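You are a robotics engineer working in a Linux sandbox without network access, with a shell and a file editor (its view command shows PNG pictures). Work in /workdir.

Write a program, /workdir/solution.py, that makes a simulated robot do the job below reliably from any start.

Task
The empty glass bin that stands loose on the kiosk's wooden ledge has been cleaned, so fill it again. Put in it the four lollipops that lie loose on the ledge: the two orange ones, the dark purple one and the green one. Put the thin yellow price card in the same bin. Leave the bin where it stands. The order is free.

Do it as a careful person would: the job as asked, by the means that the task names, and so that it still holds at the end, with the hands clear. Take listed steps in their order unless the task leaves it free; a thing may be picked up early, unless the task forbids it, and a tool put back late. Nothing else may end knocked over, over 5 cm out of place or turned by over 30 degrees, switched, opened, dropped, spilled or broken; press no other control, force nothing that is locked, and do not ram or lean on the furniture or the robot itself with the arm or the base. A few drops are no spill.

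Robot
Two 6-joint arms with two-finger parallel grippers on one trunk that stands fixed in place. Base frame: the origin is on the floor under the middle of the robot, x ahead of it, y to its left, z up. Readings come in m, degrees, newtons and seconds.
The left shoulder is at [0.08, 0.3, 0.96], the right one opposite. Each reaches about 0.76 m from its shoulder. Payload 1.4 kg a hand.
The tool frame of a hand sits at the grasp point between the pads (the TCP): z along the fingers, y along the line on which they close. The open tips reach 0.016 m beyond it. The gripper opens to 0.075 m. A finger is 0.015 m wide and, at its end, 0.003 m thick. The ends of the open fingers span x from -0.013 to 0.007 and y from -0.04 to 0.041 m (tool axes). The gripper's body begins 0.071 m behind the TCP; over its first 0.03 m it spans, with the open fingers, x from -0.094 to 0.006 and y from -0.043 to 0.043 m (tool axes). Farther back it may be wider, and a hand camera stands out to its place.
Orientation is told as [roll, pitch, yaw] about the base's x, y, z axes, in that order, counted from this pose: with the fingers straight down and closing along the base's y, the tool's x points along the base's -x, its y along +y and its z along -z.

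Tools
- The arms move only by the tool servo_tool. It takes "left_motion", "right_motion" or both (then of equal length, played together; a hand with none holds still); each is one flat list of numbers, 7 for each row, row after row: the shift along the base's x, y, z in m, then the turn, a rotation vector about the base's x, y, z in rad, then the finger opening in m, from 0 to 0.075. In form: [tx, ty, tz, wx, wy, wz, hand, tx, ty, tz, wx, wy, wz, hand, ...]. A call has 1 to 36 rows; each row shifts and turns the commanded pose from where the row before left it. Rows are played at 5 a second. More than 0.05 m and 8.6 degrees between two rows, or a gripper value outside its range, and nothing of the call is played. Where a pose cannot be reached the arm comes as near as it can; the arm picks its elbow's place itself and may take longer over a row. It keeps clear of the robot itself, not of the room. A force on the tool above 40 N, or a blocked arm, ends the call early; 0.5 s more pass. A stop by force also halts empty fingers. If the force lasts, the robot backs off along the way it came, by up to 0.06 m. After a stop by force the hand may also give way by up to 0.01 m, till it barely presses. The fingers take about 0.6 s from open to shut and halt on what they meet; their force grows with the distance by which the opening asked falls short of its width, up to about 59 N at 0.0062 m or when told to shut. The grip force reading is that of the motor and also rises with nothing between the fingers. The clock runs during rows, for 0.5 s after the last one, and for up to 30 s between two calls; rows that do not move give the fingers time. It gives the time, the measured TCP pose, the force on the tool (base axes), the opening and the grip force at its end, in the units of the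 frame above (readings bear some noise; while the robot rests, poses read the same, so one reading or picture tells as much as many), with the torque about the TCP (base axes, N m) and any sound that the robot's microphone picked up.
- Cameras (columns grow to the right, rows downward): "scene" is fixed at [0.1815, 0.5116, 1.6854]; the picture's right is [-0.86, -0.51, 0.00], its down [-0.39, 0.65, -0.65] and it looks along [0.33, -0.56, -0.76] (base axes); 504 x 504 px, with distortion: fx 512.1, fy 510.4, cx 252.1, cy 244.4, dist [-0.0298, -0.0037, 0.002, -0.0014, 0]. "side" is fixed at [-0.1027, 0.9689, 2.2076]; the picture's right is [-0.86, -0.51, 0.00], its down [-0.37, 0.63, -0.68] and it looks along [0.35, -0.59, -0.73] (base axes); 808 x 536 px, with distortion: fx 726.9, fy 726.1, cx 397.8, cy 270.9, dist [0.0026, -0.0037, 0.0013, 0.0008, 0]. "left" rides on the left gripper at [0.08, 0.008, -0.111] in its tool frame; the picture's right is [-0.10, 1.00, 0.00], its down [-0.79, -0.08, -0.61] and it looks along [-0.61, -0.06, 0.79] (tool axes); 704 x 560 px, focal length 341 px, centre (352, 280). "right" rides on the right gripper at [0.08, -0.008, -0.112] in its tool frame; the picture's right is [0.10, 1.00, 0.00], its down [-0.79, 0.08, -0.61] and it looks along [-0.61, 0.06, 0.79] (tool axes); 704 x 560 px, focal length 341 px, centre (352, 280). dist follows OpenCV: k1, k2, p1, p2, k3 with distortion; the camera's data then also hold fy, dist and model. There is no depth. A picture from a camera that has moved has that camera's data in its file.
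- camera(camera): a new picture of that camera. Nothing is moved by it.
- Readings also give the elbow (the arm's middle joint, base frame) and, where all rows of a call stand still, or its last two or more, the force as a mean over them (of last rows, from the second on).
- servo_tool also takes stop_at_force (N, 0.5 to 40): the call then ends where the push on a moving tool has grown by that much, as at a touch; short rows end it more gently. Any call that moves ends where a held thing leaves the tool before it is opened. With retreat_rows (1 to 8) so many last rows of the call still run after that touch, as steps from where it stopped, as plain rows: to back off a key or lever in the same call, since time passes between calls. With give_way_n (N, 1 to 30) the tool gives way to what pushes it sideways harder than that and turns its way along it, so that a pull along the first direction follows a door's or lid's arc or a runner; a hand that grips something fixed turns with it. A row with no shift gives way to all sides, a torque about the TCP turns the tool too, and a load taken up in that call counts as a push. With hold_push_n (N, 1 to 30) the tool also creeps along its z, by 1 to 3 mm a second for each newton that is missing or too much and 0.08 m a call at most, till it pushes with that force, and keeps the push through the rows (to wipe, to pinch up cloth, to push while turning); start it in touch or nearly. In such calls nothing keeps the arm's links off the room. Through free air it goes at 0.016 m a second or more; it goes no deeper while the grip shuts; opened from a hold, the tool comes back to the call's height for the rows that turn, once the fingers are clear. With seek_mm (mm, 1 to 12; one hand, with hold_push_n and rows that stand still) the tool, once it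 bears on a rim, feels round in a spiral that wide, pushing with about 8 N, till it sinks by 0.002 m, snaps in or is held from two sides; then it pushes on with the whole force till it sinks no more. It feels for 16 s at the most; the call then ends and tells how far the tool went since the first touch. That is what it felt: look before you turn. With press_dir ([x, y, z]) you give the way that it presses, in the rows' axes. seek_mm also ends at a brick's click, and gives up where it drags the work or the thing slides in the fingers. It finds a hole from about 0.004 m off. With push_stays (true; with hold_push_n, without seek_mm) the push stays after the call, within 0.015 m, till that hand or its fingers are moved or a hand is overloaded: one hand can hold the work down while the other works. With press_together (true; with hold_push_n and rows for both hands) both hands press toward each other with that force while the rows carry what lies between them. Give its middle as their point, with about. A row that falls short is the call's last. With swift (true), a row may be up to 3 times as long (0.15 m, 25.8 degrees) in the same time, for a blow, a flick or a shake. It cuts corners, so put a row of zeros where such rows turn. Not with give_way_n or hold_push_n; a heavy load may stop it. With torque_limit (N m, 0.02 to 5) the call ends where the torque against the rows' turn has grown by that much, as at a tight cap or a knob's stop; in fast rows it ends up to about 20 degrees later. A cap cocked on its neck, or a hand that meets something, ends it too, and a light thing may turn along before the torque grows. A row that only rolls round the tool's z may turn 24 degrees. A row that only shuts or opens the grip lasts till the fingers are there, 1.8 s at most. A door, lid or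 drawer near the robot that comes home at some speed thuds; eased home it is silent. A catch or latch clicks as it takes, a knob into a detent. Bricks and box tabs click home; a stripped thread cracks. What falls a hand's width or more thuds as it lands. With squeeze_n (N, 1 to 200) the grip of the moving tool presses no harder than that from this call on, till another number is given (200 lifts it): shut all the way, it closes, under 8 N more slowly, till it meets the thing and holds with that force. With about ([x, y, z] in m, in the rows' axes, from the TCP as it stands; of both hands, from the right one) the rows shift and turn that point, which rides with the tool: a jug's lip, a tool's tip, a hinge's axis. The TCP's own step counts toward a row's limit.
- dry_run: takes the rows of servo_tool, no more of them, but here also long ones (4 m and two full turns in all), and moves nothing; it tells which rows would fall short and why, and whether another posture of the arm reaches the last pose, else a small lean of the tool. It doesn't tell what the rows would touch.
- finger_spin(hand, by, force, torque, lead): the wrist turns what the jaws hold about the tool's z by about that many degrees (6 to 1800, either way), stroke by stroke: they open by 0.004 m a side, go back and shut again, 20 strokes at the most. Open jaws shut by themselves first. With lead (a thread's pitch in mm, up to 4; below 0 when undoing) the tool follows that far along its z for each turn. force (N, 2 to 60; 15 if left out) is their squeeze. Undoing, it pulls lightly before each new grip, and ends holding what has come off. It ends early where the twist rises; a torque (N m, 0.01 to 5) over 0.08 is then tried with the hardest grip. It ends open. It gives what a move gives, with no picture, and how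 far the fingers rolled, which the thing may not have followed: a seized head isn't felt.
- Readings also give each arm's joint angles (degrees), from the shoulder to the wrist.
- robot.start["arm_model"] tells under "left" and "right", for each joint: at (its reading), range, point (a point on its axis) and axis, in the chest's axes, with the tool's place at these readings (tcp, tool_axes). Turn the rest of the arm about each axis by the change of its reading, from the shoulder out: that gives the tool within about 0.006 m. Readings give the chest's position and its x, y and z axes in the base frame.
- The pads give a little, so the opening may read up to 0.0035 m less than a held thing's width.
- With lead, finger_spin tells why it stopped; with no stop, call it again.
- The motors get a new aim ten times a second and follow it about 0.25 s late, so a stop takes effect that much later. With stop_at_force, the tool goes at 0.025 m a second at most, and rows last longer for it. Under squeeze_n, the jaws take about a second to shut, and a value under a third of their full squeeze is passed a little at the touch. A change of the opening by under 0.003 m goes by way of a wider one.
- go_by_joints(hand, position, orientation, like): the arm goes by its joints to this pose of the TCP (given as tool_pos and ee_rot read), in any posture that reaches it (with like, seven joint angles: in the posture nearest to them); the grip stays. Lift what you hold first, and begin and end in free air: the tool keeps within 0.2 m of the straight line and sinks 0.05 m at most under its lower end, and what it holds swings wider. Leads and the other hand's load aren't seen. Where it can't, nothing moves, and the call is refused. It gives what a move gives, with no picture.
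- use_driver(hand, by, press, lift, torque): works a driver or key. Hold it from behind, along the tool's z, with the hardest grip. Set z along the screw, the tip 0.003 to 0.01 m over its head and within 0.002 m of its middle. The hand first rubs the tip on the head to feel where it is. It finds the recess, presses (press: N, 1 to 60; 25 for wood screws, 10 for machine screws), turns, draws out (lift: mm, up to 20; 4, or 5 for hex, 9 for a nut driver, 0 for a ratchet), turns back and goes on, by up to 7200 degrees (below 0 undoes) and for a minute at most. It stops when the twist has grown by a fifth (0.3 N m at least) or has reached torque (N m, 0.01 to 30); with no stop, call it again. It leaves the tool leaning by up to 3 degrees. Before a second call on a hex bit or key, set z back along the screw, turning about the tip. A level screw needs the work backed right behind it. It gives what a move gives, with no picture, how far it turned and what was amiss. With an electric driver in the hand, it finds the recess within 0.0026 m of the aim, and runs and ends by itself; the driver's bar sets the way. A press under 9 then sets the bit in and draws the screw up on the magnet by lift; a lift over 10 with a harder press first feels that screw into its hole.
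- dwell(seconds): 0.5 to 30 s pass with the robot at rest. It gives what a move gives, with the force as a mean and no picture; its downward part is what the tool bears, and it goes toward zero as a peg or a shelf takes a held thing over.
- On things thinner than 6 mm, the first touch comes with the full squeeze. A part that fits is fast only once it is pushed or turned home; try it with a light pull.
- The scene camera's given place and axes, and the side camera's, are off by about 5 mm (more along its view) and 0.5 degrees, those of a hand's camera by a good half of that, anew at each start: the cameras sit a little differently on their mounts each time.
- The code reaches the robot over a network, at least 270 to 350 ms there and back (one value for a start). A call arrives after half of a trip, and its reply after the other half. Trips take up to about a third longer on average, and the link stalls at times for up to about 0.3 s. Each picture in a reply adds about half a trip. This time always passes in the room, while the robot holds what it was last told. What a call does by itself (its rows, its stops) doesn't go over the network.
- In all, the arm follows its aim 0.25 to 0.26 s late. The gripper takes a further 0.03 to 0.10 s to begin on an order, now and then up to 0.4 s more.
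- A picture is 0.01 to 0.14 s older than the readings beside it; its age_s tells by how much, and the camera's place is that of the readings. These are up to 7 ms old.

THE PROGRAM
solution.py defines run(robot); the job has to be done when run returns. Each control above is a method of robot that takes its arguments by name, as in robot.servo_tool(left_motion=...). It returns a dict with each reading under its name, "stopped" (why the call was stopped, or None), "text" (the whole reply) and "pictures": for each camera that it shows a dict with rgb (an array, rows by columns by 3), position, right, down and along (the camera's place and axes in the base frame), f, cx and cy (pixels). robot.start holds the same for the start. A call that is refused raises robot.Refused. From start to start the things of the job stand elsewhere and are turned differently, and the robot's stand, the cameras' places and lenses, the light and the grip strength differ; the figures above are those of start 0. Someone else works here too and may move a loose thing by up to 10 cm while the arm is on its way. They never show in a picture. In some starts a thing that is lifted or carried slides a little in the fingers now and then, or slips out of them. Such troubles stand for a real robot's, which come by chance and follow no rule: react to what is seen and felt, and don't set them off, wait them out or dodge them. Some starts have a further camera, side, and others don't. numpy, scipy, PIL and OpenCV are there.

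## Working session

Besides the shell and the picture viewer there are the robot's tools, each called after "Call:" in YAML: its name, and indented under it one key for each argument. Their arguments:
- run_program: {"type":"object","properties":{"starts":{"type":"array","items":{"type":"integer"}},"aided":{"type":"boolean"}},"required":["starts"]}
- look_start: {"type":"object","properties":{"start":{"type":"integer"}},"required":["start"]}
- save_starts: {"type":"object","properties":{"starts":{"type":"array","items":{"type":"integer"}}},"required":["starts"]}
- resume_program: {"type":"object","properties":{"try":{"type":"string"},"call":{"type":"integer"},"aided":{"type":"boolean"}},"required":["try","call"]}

Start 0 reads:
time_s: 0.0
left_tool_pos: [0.3969, 0.3029, 0.8849]
left_ee_rot: [0.4, 0.0, 0.0]
left_contact_force: [-0.4, 0.1, -0.3]
left_moment: [0.01, 0.0, 0.01]
left_opening: 0.075
left_grip_force: 0.1
left_joint angles: [-0.3, 26.7, 0.0, 93.3, 60.0, 90.4, -0.3]
left_elbow: [0.2001, 0.2988, 1.1961]
right_tool_pos: [0.3937, -0.2984, 0.8844]
right_ee_rot: [0.2, 0.8, 0.4]
right_contact_force: [-0.8, 0.3, 0.0]
right_moment: [0.01, -0.02, 0.01]
right_opening: 0.075
right_grip_force: 0.1
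right_joint angles: [0.2, 26.8, 0.0, 93.4, 60.5, 89.8, -0.2]
right_elbow: [0.1992, -0.301, 1.1976]
chest position: [0.0, 0.0001, 0.9601]
chest axes: [[1.0, 0.0, 0.0], [0.0, 1.0, 0.0], [0.0, 0.0, 1.0]]
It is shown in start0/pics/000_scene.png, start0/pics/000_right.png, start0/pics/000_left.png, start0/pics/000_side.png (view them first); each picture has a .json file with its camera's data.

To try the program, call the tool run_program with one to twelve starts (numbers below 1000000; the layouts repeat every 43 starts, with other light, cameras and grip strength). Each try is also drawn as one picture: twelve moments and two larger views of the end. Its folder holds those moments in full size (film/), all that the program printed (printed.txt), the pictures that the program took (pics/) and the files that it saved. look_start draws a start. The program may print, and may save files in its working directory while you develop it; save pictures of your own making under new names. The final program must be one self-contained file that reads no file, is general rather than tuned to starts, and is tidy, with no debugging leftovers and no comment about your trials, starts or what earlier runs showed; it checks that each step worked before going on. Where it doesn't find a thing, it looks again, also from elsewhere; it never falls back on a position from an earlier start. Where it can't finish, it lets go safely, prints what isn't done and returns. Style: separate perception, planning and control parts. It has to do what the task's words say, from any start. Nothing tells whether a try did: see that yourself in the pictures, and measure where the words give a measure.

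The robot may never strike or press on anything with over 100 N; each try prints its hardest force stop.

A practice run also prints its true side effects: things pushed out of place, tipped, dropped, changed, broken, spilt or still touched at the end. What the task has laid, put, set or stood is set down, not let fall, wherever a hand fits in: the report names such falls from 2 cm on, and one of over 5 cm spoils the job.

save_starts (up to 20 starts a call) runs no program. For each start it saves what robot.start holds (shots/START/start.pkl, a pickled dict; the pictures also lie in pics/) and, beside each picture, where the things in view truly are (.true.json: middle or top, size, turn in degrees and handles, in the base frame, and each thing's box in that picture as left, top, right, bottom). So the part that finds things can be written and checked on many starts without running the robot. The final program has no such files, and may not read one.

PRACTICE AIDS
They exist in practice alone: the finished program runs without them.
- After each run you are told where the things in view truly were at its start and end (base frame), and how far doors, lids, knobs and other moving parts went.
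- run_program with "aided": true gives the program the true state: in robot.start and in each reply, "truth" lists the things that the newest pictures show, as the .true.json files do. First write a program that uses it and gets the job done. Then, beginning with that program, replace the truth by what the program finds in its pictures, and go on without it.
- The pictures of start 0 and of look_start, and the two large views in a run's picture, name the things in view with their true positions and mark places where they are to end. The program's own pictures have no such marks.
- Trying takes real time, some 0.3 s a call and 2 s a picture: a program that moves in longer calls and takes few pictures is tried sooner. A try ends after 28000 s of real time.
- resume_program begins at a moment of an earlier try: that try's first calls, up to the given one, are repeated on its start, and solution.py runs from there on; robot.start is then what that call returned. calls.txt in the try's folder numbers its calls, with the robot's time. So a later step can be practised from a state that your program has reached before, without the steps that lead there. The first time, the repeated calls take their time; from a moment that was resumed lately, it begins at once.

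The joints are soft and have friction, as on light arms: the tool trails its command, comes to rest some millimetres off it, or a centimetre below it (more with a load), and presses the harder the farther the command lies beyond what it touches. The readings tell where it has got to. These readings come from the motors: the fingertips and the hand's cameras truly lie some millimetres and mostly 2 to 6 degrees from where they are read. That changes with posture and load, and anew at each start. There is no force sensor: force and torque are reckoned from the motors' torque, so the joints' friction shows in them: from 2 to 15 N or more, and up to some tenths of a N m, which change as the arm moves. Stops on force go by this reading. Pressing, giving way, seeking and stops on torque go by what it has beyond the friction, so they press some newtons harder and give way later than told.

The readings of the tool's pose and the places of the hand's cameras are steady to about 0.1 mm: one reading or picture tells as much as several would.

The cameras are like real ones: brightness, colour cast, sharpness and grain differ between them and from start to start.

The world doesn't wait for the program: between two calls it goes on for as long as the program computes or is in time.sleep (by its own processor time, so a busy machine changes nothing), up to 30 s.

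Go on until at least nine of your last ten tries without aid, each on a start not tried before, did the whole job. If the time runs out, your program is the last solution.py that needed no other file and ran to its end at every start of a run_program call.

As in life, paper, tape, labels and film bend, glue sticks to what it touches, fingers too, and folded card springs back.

```bash
cd /workdir; ls -laR . | head -50; nproc; free -g; python -c "import numpy, scipy, cv2, PIL; print(numpy.__version__, scipy.__version__, cv2.__version__, PIL.__version__)"; pip list 2>/dev/null
```

```text
.:
total 16
drwxr-xr-x  4 agent agent 4096 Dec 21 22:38 .
drwxr-xr-x 22 root  root  4096 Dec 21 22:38 ..
drwxr-xr-x  2 agent agent 4096 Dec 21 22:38 pics
drwxr-xr-x  3 agent agent 4096 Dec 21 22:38 start0

./pics:
total 8
drwxr-xr-x 2 agent agent 4096 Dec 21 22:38 .
drwxr-xr-x 4 agent agent 4096 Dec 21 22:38 ..

./start0:
total 12
drwxr-xr-x 3 agent agent 4096 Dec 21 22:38 .
drwxr-xr-x 4 agent agent 4096 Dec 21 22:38 ..
drwxr-xr-x 2 agent agent 4096 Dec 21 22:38 pics

./start0/pics:
total 2388
drwxr-xr-x 2 agent agent   4096 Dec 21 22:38 .
drwxr-xr-x 3 agent agent   4096 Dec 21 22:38 ..
-rw-r--r-- 1 agent agent    199 Jan  1  1970 000_left.json
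-rw-r--r-- 1 agent agent 634233 Jan  1  1970 000_left.png
-rw-r--r-- 1 agent agent    199 Jan  1  1970 000_right.json
-rw-r--r-- 1 agent agent 537789 Jan  1  1970 000_right.png
-rw-r--r-- 1 agent agent    278 Jan  1  1970 000_scene.json
-rw-r--r-- 1 agent agent 460664 Jan  1  1970 000_scene.png
-rw-r--r-- 1 agent agent    278 Jan  1  1970 000_side.json
-rw-r--r-- 1 agent agent 780671 Jan  1  1970 000_side.png
2
               total        used        free      shared  buff/cache   available
Mem:               3           0           3           0           0           3
Swap:              0           0           0
2.3.5 1.16.1 4.12.0 12.3.0
```

View /workdir/start0/pics/000_scene.png

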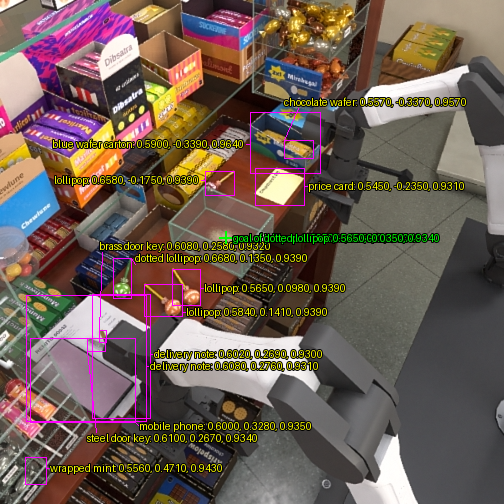

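View /workdir/start0/pics/000_right.png

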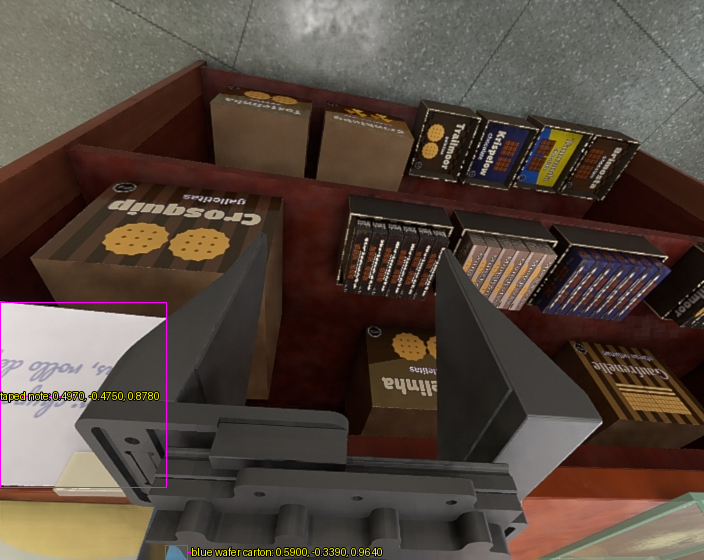

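View /workdir/start0/pics/000_left.png

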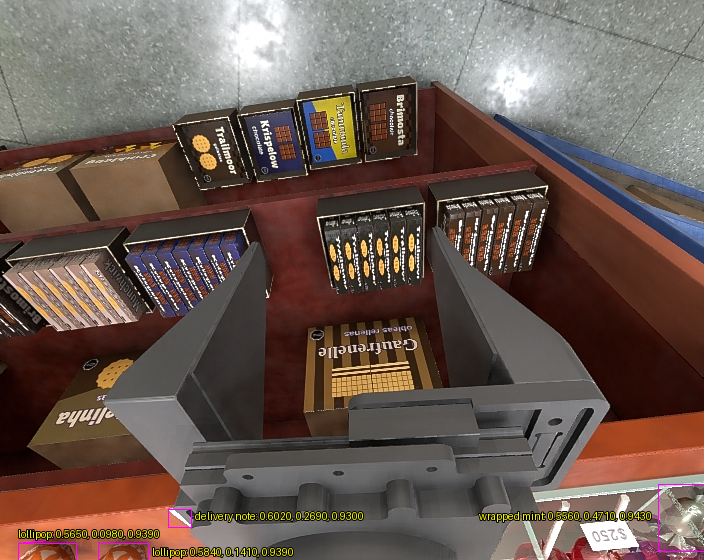

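View /workdir/start0/pics/000_side.png

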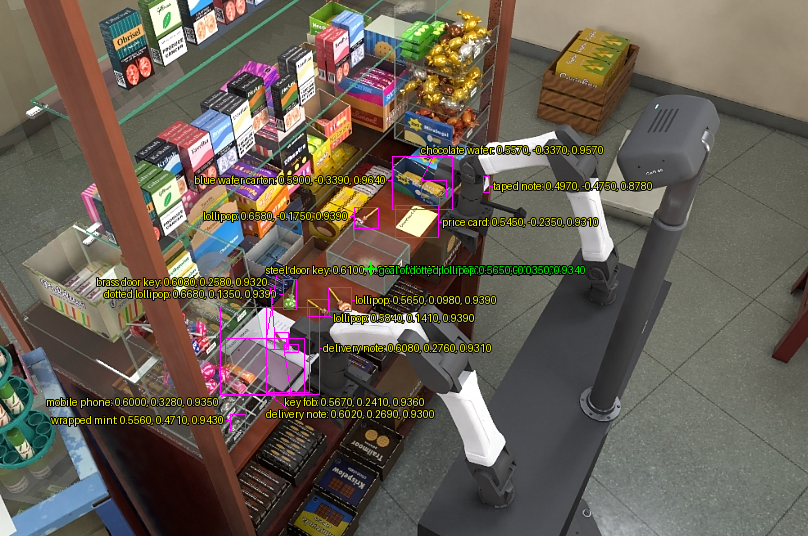

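Call:
save_starts:
  starts: [0,1,2,3,4,5,6,7,8,9,10,11,12,13,14,15,16,17,18,19]

```text
shots/0: start.pkl, pics/000_scene.true.json, pics/000_right.true.json, pics/000_left.true.json, pics/000_side.true.json
shots/1: start.pkl, pics/000_scene.true.json, pics/000_right.true.json, pics/000_left.true.json, pics/000_side.true.json
shots/2: start.pkl, pics/000_scene.true.json, pics/000_right.true.json, pics/000_left.true.json, pics/000_side.true.json
shots/3: start.pkl, pics/000_scene.true.json, pics/000_right.true.json, pics/000_left.true.json, pics/000_side.true.json
shots/4: start.pkl, pics/000_scene.true.json, pics/000_right.true.json, pics/000_left.true.json, pics/000_side.true.json
shots/5: start.pkl, pics/000_scene.true.json, pics/000_right.true.json, pics/000_left.true.json, pics/000_side.true.json
shots/6: start.pkl, pics/000_scene.true.json, pics/000_right.true.json, pics/000_left.true.json, pics/000_side.true.json
shots/7: start.pkl, pics/000_scene.true.json, pics/000_right.true.json, pics/000_left.true.json, pics/000_side.true.json
shots/8: start.pkl, pics/000_scene.true.json, pics/000_right.true.json, pics/000_left.true.json, pics/000_side.true.json
shots/9: start.pkl, pics/000_scene.true.json, pics/000_right.true.json, pics/000_left.true.json, pics/000_side.true.json
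shots/10: start.pkl, pics/000_scene.true.json, pics/000_right.true.json, pics/000_left.true.json, pics/000_side.true.json
shots/11: start.pkl, pics/000_scene.true.json, pics/000_right.true.json, pics/000_left.true.json, pics/000_side.true.json
shots/12: start.pkl, pics/000_scene.true.json, pics/000_right.true.json, pics/000_left.true.json, pics/000_side.true.json
shots/13: start.pkl, pics/000_scene.true.json, pics/000_right.true.json, pics/000_left.true.json, pics/000_side.true.json
shots/14: start.pkl, pics/000_scene.true.json, pics/000_right.true.json, pics/000_left.true.json, pics/000_side.true.json
shots/15: start.pkl, pics/000_scene.true.json, pics/000_right.true.json, pics/000_left.true.json, pics/000_side.true.json
shots/16: start.pkl, pics/000_scene.true.json, pics/000_right.true.json, pics/000_left.true.json, pics/000_side.true.json
shots/17: start.pkl, pics/000_scene.true.json, pics/000_right.true.json, pics/000_left.true.json, pics/000_side.true.json
shots/18: start.pkl, pics/000_scene.true.json, pics/000_right.true.json, pics/000_left.true.json, pics/000_side.true.json
shots/19: start.pkl, pics/000_scene.true.json, pics/000_right.true.json, pics/000_left.true.json, pics/000_side.true.json
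```

```bash
cd /workdir; cat start0/pics/*.json; ls; ls shots | head; ls -R shots/0
```

```text
{"position": [0.3169, 0.3103, 0.9966], "right": [0.0981, 0.9951, 0.0075], "down": [0.7869, -0.0821, 0.6116], "along": [0.6093, -0.0541, -0.7911], "f": 340.7, "cx": 352.0, "cy": 280.0, "age_s": 0.077}{"position": [0.3146, -0.3076, 0.9965], "right": [-0.1038, 0.9946, 0.0056], "down": [0.7944, 0.0796, 0.6023], "along": [0.5986, 0.0669, -0.7983], "f": 340.7, "cx": 352.0, "cy": 280.0, "age_s": 0.073}{"position": [0.1815, 0.5116, 1.6854], "right": [-0.8611, -0.5085, 0.0], "down": [-0.3854, 0.6526, -0.6524], "along": [0.3318, -0.5618, -0.7578], "f": 512.1, "cx": 252.1, "cy": 244.4, "fy": 510.4, "dist": [-0.0298, -0.0037, 0.002, -0.0014, 0], "model": "radial", "age_s": 0.071}{"position": [-0.1027, 0.9689, 2.2076], "right": [-0.8613, -0.5082, 0.0], "down": [-0.3704, 0.6277, -0.6847], "along": [0.3479, -0.5897, -0.7288], "f": 726.9, "cx": 397.8, "cy": 270.9, "fy": 726.1, "dist": [0.0026, -0.0037, 0.0013, 0.0008, 0], "model": "radial", "age_s": 0.075}pics
shots
start0
0
1
10
11
12
13
14
15
16
17
shots/0:
pics
start.pkl

shots/0/pics:
000_left.json
000_left.png
000_left.true.json
000_right.json
000_right.png
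000_right.true.json
000_scene.json
000_scene.png
000_scene.true.json
000_side.json
000_side.png
000_side.true.json
```

Call:
save_starts:
  starts: [20,21,22,23,24,25,26,27,28,29,30,31,32,33,34,35,36,37,38,39]

```text
shots/20: start.pkl, pics/000_scene.true.json, pics/000_right.true.json, pics/000_left.true.json, pics/000_side.true.json
shots/21: start.pkl, pics/000_scene.true.json, pics/000_right.true.json, pics/000_left.true.json, pics/000_side.true.json
shots/22: start.pkl, pics/000_scene.true.json, pics/000_right.true.json, pics/000_left.true.json, pics/000_side.true.json
shots/23: start.pkl, pics/000_scene.true.json, pics/000_right.true.json, pics/000_left.true.json, pics/000_side.true.json
shots/24: start.pkl, pics/000_scene.true.json, pics/000_right.true.json, pics/000_left.true.json, pics/000_side.true.json
shots/25: start.pkl, pics/000_scene.true.json, pics/000_right.true.json, pics/000_left.true.json, pics/000_side.true.json
shots/26: start.pkl, pics/000_scene.true.json, pics/000_right.true.json, pics/000_left.true.json, pics/000_side.true.json
shots/27: start.pkl, pics/000_scene.true.json, pics/000_right.true.json, pics/000_left.true.json, pics/000_side.true.json
shots/28: start.pkl, pics/000_scene.true.json, pics/000_right.true.json, pics/000_left.true.json, pics/000_side.true.json
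shots/29: start.pkl, pics/000_scene.true.json, pics/000_right.true.json, pics/000_left.true.json, pics/000_side.true.json
shots/30: start.pkl, pics/000_scene.true.json, pics/000_right.true.json, pics/000_left.true.json, pics/000_side.true.json
shots/31: start.pkl, pics/000_scene.true.json, pics/000_right.true.json, pics/000_left.true.json, pics/000_side.true.json
shots/32: start.pkl, pics/000_scene.true.json, pics/000_right.true.json, pics/000_left.true.json, pics/000_side.true.json
shots/33: start.pkl, pics/000_scene.true.json, pics/000_right.true.json, pics/000_left.true.json, pics/000_side.true.json
shots/34: start.pkl, pics/000_scene.true.json, pics/000_right.true.json, pics/000_left.true.json, pics/000_side.true.json
shots/35: start.pkl, pics/000_scene.true.json, pics/000_right.true.json, pics/000_left.true.json, pics/000_side.true.json
shots/36: start.pkl, pics/000_scene.true.json, pics/000_right.true.json, pics/000_left.true.json, pics/000_side.true.json
shots/37: start.pkl, pics/000_scene.true.json, pics/000_right.true.json, pics/000_left.true.json, pics/000_side.true.json
shots/38: start.pkl, pics/000_scene.true.json, pics/000_right.true.json, pics/000_left.true.json, pics/000_side.true.json
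shots/39: start.pkl, pics/000_scene.true.json, pics/000_right.true.json, pics/000_left.true.json, pics/000_side.true.json
```

```bash
cd /workdir; cat shots/0/pics/000_scene.true.json; echo; cat shots/0/pics/000_side.true.json; python -c "
import pickle,pprint
d=pickle.load(open('shots/0/start.pkl','rb'))
for k,v in d.items():
    if k=='pictures':
        for c,p in v.items(): print(c,{a:(b if a!='rgb' else b.shape) for a,b in p.items()})
    else: print(k,':',v)
"
```

```text
{"time_s": 0.0, "things": [{"name": "price card", "centre": [0.545, -0.235, 0.931], "size": [0.1, 0.07, 0.001], "yaw": -90.0, "tilt": 0, "foot_top_z": [0.93, 0.931], "box": [255, 168, 304, 205]}, {"name": "$ 250 glass bin", "top": [0.565, -0.035, 0.934], "size": [0.11, 0.15], "yaw": -90.0}, {"name": "lollipop", "centre": [0.565, 0.098, 0.939], "size": [0.1, 0.029, 0.029], "yaw": -30.0, "tilt": 8, "foot_top_z": [0.918, 0.96], "box": [172, 269, 200, 305]}, {"name": "lollipop", "centre": [0.584, 0.141, 0.939], "size": [0.1, 0.029, 0.029], "yaw": -15.0, "tilt": 8, "foot_top_z": [0.918, 0.96], "box": [144, 284, 182, 316]}, {"name": "lollipop", "centre": [0.658, -0.175, 0.939], "size": [0.1, 0.029, 0.029], "yaw": -93.0, "tilt": 8, "foot_top_z": [0.918, 0.96], "box": [205, 171, 234, 195]}, {"name": "dotted lollipop", "centre": [0.668, 0.135, 0.939], "size": [0.1, 0.029, 0.029], "yaw": -60.0, "tilt": 9, "foot_top_z": [0.917, 0.961], "box": [113, 258, 131, 298]}, {"name": "chocolate wafer", "centre": [0.557, -0.337, 0.957], "size": [0.065, 0.04, 0.016], "yaw": -4.0, "tilt": 0, "foot_top_z": [0.949, 0.965], "box": [284, 140, 313, 158]}, {"name": "key fob", "centre": [0.567, 0.241, 0.936], "size": [0.078, 0.04, 0.011], "yaw": -125.0, "tilt": 0, "foot_top_z": [0.93, 0.942]}, {"name": "taped note", "centre":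 [0.497, -0.475, 0.878], "corners": [[0.499, -0.57, 0.895], [0.499, -0.38, 0.887], [0.496, -0.38, 0.828], [0.49, -0.57, 0.829]], "top_z": 0.928}, {"name": "mobile phone", "centre": [0.6, 0.328, 0.935], "size": [0.075, 0.16, 0.009], "yaw": -91.0, "tilt": 0, "foot_top_z": [0.93, 0.94], "box": [30, 338, 135, 422]}, {"name": "delivery note", "centre": [0.602, 0.269, 0.93], "corners": [[0.704, 0.34, 0.93], [0.504, 0.346, 0.93], [0.5, 0.198, 0.931], [0.7, 0.192, 0.93]], "top_z": 0.931, "box": [92, 294, 150, 418]}, {"name": "delivery note", "centre": [0.608, 0.276, 0.931], "corners": [[0.713, 0.343, 0.931], [0.513, 0.357, 0.93], [0.503, 0.209, 0.931], [0.703, 0.195, 0.93]], "top_z": 0.931, "box": [26, 295, 146, 421]}, {"name": "blue wafer carton", "centre": [0.59, -0.339, 0.964], "size": [0.062, 0.15, 0.068], "yaw": -94.0, "tilt": 0, "foot_top_z": [0.93, 0.998], "box": [250, 112, 320, 173]}, {"name": "brass door key", "centre": [0.608, 0.258, 0.932], "moves": "turns", "axis": [0.0, 0.0, 1.0], "pivot": [0.594, 0.265, 0.931], "now": -0.0, "shut_open": [-35.0, 100.0], "box": [99, 330, 106, 342]}, {"name": "steel door key", "centre": [0.61, 0.267, 0.934], "moves": "turns", "axis": [0.0, 0.0, 1.0], "pivot": [0.594, 0.265, 0.933], "now": 0.0, "shut_open": [-35.0, 100.0], "box": [87, 338, 105, 351]}, {"name": "wrapped mint", "centre": [0.556, 0.471, 0.943], "size": [0.038, 0.016, 0.011], "yaw": 165.0, "tilt": 33, "foot_top_z": [0.929, 0.958], "box": [25, 457, 46, 484]}]}
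{"time_s": 0.0, "things": [{"name": "price card", "centre": [0.545, -0.235, 0.931], "size": [0.1, 0.07, 0.001], "yaw": -90.0, "tilt": 0, "foot_top_z": [0.93, 0.931], "box": [395, 205, 438, 237]}, {"name": "$ 250 glass bin", "top": [0.565, -0.035, 0.934], "size": [0.11, 0.15], "yaw": -90.0}, {"name": "lollipop", "centre": [0.565, 0.098, 0.939], "size": [0.1, 0.029, 0.029], "yaw": -30.0, "tilt": 8, "foot_top_z": [0.918, 0.96], "box": [328, 287, 351, 311]}, {"name": "lollipop", "centre": [0.584, 0.141, 0.939], "size": [0.1, 0.029, 0.029], "yaw": -15.0, "tilt": 8, "foot_top_z": [0.918, 0.96], "box": [307, 299, 329, 316]}, {"name": "lollipop", "centre": [0.658, -0.175, 0.939], "size": [0.1, 0.029, 0.029], "yaw": -93.0, "tilt": 8, "foot_top_z": [0.918, 0.96], "box": [354, 207, 378, 228]}, {"name": "dotted lollipop", "centre": [0.668, 0.135, 0.939], "size": [0.1, 0.029, 0.029], "yaw": -60.0, "tilt": 9, "foot_top_z": [0.917, 0.961], "box": [283, 279, 296, 309]}, {"name": "chocolate wafer", "centre": [0.557, -0.337, 0.957], "size": [0.065, 0.04, 0.016], "yaw": -4.0, "tilt": 0, "foot_top_z": [0.949, 0.965], "box": [421, 180, 446, 197]}, {"name": "key fob", "centre": [0.567, 0.241, 0.936], "size": [0.078, 0.04, 0.011], "yaw": -125.0, "tilt": 0, "foot_top_z": [0.93, 0.942], "box": [284, 344, 298, 352]}, {"name": "taped note", "centre": [0.497, -0.475, 0.878], "corners": [[0.499, -0.57, 0.895], [0.499, -0.38, 0.887], [0.496, -0.38, 0.828], [0.49, -0.57, 0.829]], "top_z": 0.928, "box": [483, 176, 489, 192]}, {"name": "mobile phone", "centre": [0.6, 0.328, 0.935], "size": [0.075, 0.16, 0.009], "yaw": -91.0, "tilt": 0, "foot_top_z": [0.93, 0.94], "box": [225, 338, 304, 395]}, {"name": "delivery note", "centre": [0.602, 0.269, 0.93], "corners": [[0.704, 0.34, 0.93], [0.504, 0.346, 0.93],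 [0.5, 0.198, 0.931], [0.7, 0.192, 0.93]], "top_z": 0.931, "box": [266, 307, 309, 392]}, {"name": "delivery note", "centre": [0.608, 0.276, 0.931], "corners": [[0.713, 0.343, 0.931], [0.513, 0.357, 0.93], [0.503, 0.209, 0.931], [0.703, 0.195, 0.93]], "top_z": 0.931, "box": [220, 307, 319, 394]}, {"name": "blue wafer carton", "centre": [0.59, -0.339, 0.964], "size": [0.062, 0.15, 0.068], "yaw": -94.0, "tilt": 0, "foot_top_z": [0.93, 0.998], "box": [392, 156, 452, 209]}, {"name": "brass door key", "centre": [0.608, 0.258, 0.932], "moves": "turns", "axis": [0.0, 0.0, 1.0], "pivot": [0.594, 0.265, 0.931], "now": -0.0, "shut_open": [-35.0, 100.0], "box": [274, 332, 288, 349]}, {"name": "steel door key", "centre": [0.61, 0.267, 0.934], "moves": "turns", "axis": [0.0, 0.0, 1.0], "pivot": [0.594, 0.265, 0.933], "now": 0.0, "shut_open": [-35.0, 100.0], "box": [266, 338, 286, 349]}, {"name": "wrapped mint", "centre": [0.556, 0.471, 0.943], "size": [0.038, 0.016, 0.011], "yaw": 165.0, "tilt": 33, "foot_top_z": [0.929, 0.958], "box": [230, 414, 245, 431]}]}stopped : None
text : time_s: 0.0
left_tool_pos: [0.3969, 0.3029, 0.8849]
left_ee_rot: [0.4, 0.0, 0.0]
left_contact_force: [-0.4, 0.1, -0.3]
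left_moment: [0.01, 0.0, 0.01]
left_opening: 0.075
left_grip_force: 0.1
left_joint angles: [-0.3, 26.7, 0.0, 93.3, 60.0, 90.4, -0.3]
left_elbow: [0.2001, 0.2988, 1.1961]
right_tool_pos: [0.3937, -0.2984, 0.8844]
right_ee_rot: [0.2, 0.8, 0.4]
right_contact_force: [-0.8, 0.3, 0.0]
right_moment: [0.01, -0.02, 0.01]
right_opening: 0.075
right_grip_force: 0.1
right_joint angles: [0.2, 26.8, 0.0, 93.4, 60.5, 89.8, -0.2]
right_elbow: [0.1992, -0.301, 1.1976]
chest position: [0.0, 0.0001, 0.9601]
chest axes: [[1.0, 0.0, 0.0], [0.0, 1.0, 0.0], [0.0, 0.0, 1.0]]
time_s : 0.0
left_tool_pos : [0.3969, 0.3029, 0.8849]
left_ee_rot : [0.4, 0.0, 0.0]
left_contact_force : [-0.4, 0.1, -0.3]
left_moment : [0.01, 0.0, 0.01]
left_opening : 0.075
left_grip_force : 0.1
left_joint angles : [-0.3, 26.7, 0.0, 93.3, 60.0, 90.4, -0.3]
left_elbow : [0.2001, 0.2988, 1.1961]
right_tool_pos : [0.3937, -0.2984, 0.8844]
right_ee_rot : [0.2, 0.8, 0.4]
right_contact_force : [-0.8, 0.3, 0.0]
right_moment : [0.01, -0.02, 0.01]
right_opening : 0.075
right_grip_force : 0.1
right_joint angles : [0.2, 26.8, 0.0, 93.4, 60.5, 89.8, -0.2]
right_elbow : [0.1992, -0.301, 1.1976]
chest position : [0.0, 0.0001, 0.9601]
chest axes : [[1.0, 0.0, 0.0], [0.0, 1.0, 0.0], [0.0, 0.0, 1.0]]
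scene {'position': array([0.1815, 0.5116, 1.6854]), 'right': array([-0.8611, -0.5085,  0.    ]), 'down': array([-0.3854,  0.6526, -0.6524]), 'along': array([ 0.3318, -0.5618, -0.7578]), 'f': 512.1, 'cx': 252.1, 'cy': 244.4, 'fy': 510.4, 'dist': array([-0.0298, -0.0037,  0.002 , -0.0014,  0.    ]), 'model': 'radial', 'age_s': 0.071, 'rgb': (504, 504, 3)}
right {'position': array([ 0.3146, -0.3076,  0.9965]), 'right': array([-0.1038,  0.9946,  0.0056]), 'down': array([0.7944, 0.0796, 0.6023]), 'along': array([ 0.5986,  0.0669, -0.7983]), 'f': 340.7, 'cx': 352.0, 'cy': 280.0, 'age_s': 0.073, 'rgb': (560, 704, 3)}
left {'position': array([0.3169, 0.3103, 0.9966]), 'right': array([0.0981, 0.9951, 0.0075]), 'down': array([ 0.7869, -0.0821,  0.6116]), 'along': array([ 0.6093, -0.0541, -0.7911]), 'f': 340.7, 'cx': 352.0, 'cy': 280.0, 'age_s': 0.077, 'rgb': (560, 704, 3)}
side {'position': array([-0.1027,  0.9689,  2.2076]), 'right': array([-0.8613, -0.5082,  0.    ]), 'down': array([-0.3704,  0.6277, -0.6847]), 'along': array([ 0.3479, -0.5897, -0.7288]), 'f': 726.9, 'cx': 397.8, 'cy': 270.9, 'fy': 726.1, 'dist': array([ 0.0026, -0.0037,  0.0013,  0.0008,  0.    ]), 'model': 'radial', 'age_s': 0.075, 'rgb': (536, 808, 3)}
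arm_model : {'left': {'at': [-0.26, 26.74, 0.0, 93.27, 59.98, 90.42, -0.3], 'range': [[-148.0, 173.0], [-88.0, 118.0], [0.0, 0.0], [2.0, 175.0], [-88.0, 88.0], [2.0, 178.0], [-118.0, 118.0]], 'point': [[0.06, 0.3, -0.0409], [0.08, 0.3001, 0.0], [0.08, 0.3001, 0.0], [0.1988, 0.3006, 0.2358], [0.441, 0.3017, 0.1652], [0.4805, 0.3019, 0.0912], [0.441, 0.302, 0.0559]], 'axis': [[0.0, 0.0, -1.0], [-0.0045, 1.0, 0.0], [0.0, 0.0, 0.0], [-0.0045, 1.0, 0.0], [-0.0045, 1.0, 0.0], [1.0, 0.0045, 0.0001], [-0.0001, -0.0074, 1.0]], 'slides': [False, False, False, False, False, False, False], 'tcp': [0.397, 0.303, -0.0751], 'tool_axes': [[-1.0, 0.0008, -0.0001], [0.0008, 1.0, 0.0074], [0.0001, 0.0074, -1.0]]}, 'right': {'at': [0.18, 26.8, 0.0, 93.43, 60.52, 89.76, -0.19], 'range': [[-148.0, 173.0], [-88.0, 118.0], [0.0, 0.0], [2.0, 175.0], [-88.0, 88.0], [2.0, 178.0], [-118.0, 118.0]], 'point': [[0.06, -0.3, -0.0409], [0.08, -0.2999, 0.0], [0.08, -0.2999, 0.0], [0.199, -0.2995, 0.2356], [0.4409, -0.2988, 0.1641], [0.4795, -0.2987, 0.0896], [0.4395, -0.2987, 0.0548]], 'axis': [[0.0, 0.0, 1.0], [-0.0031, 1.0, 0.0], [0.0, 0.0, 0.0], [-0.0031, 1.0, 0.0], [-0.0031, 1.0, 0.0], [-0.9999, -0.0031, 0.0131], [-0.0131, 0.0042, -0.9999]], 'slides': [False, False, False, False, False, False, False], 'tcp': [0.3938, -0.2984, -0.0756], 'tool_axes': [[-0.9999, -0.0064, 0.0131], [-0.0064, 1.0, 0.0043], [-0.0131, 0.0042, -0.9999]]}}
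```

Call:
save_starts:
  starts: [40,41,42,43,44,45,46,47,48,49,50,51,52,53,54,55,56,57,58,59]

```text
shots/40: start.pkl, pics/000_scene.true.json, pics/000_right.true.json, pics/000_left.true.json, pics/000_side.true.json
shots/41: start.pkl, pics/000_scene.true.json, pics/000_right.true.json, pics/000_left.true.json, pics/000_side.true.json
shots/42: start.pkl, pics/000_scene.true.json, pics/000_right.true.json, pics/000_left.true.json, pics/000_side.true.json
shots/43: start.pkl, pics/000_scene.true.json, pics/000_right.true.json, pics/000_left.true.json, pics/000_side.true.json
shots/44: start.pkl, pics/000_scene.true.json, pics/000_right.true.json, pics/000_left.true.json, pics/000_side.true.json
shots/45: start.pkl, pics/000_scene.true.json, pics/000_right.true.json, pics/000_left.true.json, pics/000_side.true.json
shots/46: start.pkl, pics/000_scene.true.json, pics/000_right.true.json, pics/000_left.true.json, pics/000_side.true.json
shots/47: start.pkl, pics/000_scene.true.json, pics/000_right.true.json, pics/000_left.true.json, pics/000_side.true.json
shots/48: start.pkl, pics/000_scene.true.json, pics/000_right.true.json, pics/000_left.true.json, pics/000_side.true.json
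shots/49: start.pkl, pics/000_scene.true.json, pics/000_right.true.json, pics/000_left.true.json, pics/000_side.true.json
shots/50: start.pkl, pics/000_scene.true.json, pics/000_right.true.json, pics/000_left.true.json, pics/000_side.true.json
shots/51: start.pkl, pics/000_scene.true.json, pics/000_right.true.json, pics/000_left.true.json, pics/000_side.true.json
shots/52: start.pkl, pics/000_scene.true.json, pics/000_right.true.json, pics/000_left.true.json, pics/000_side.true.json
shots/53: start.pkl, pics/000_scene.true.json, pics/000_right.true.json, pics/000_left.true.json, pics/000_side.true.json
shots/54: start.pkl, pics/000_scene.true.json, pics/000_right.true.json, pics/000_left.true.json, pics/000_side.true.json
shots/55: start.pkl, pics/000_scene.true.json, pics/000_right.true.json, pics/000_left.true.json, pics/000_side.true.json
shots/56: start.pkl, pics/000_scene.true.json, pics/000_right.true.json, pics/000_left.true.json, pics/000_side.true.json
shots/57: start.pkl, pics/000_scene.true.json, pics/000_right.true.json, pics/000_left.true.json, pics/000_side.true.json
shots/58: start.pkl, pics/000_scene.true.json, pics/000_right.true.json, pics/000_left.true.json, pics/000_side.true.json
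shots/59: start.pkl, pics/000_scene.true.json, pics/000_right.true.json, pics/000_left.true.json, pics/000_side.true.json
```

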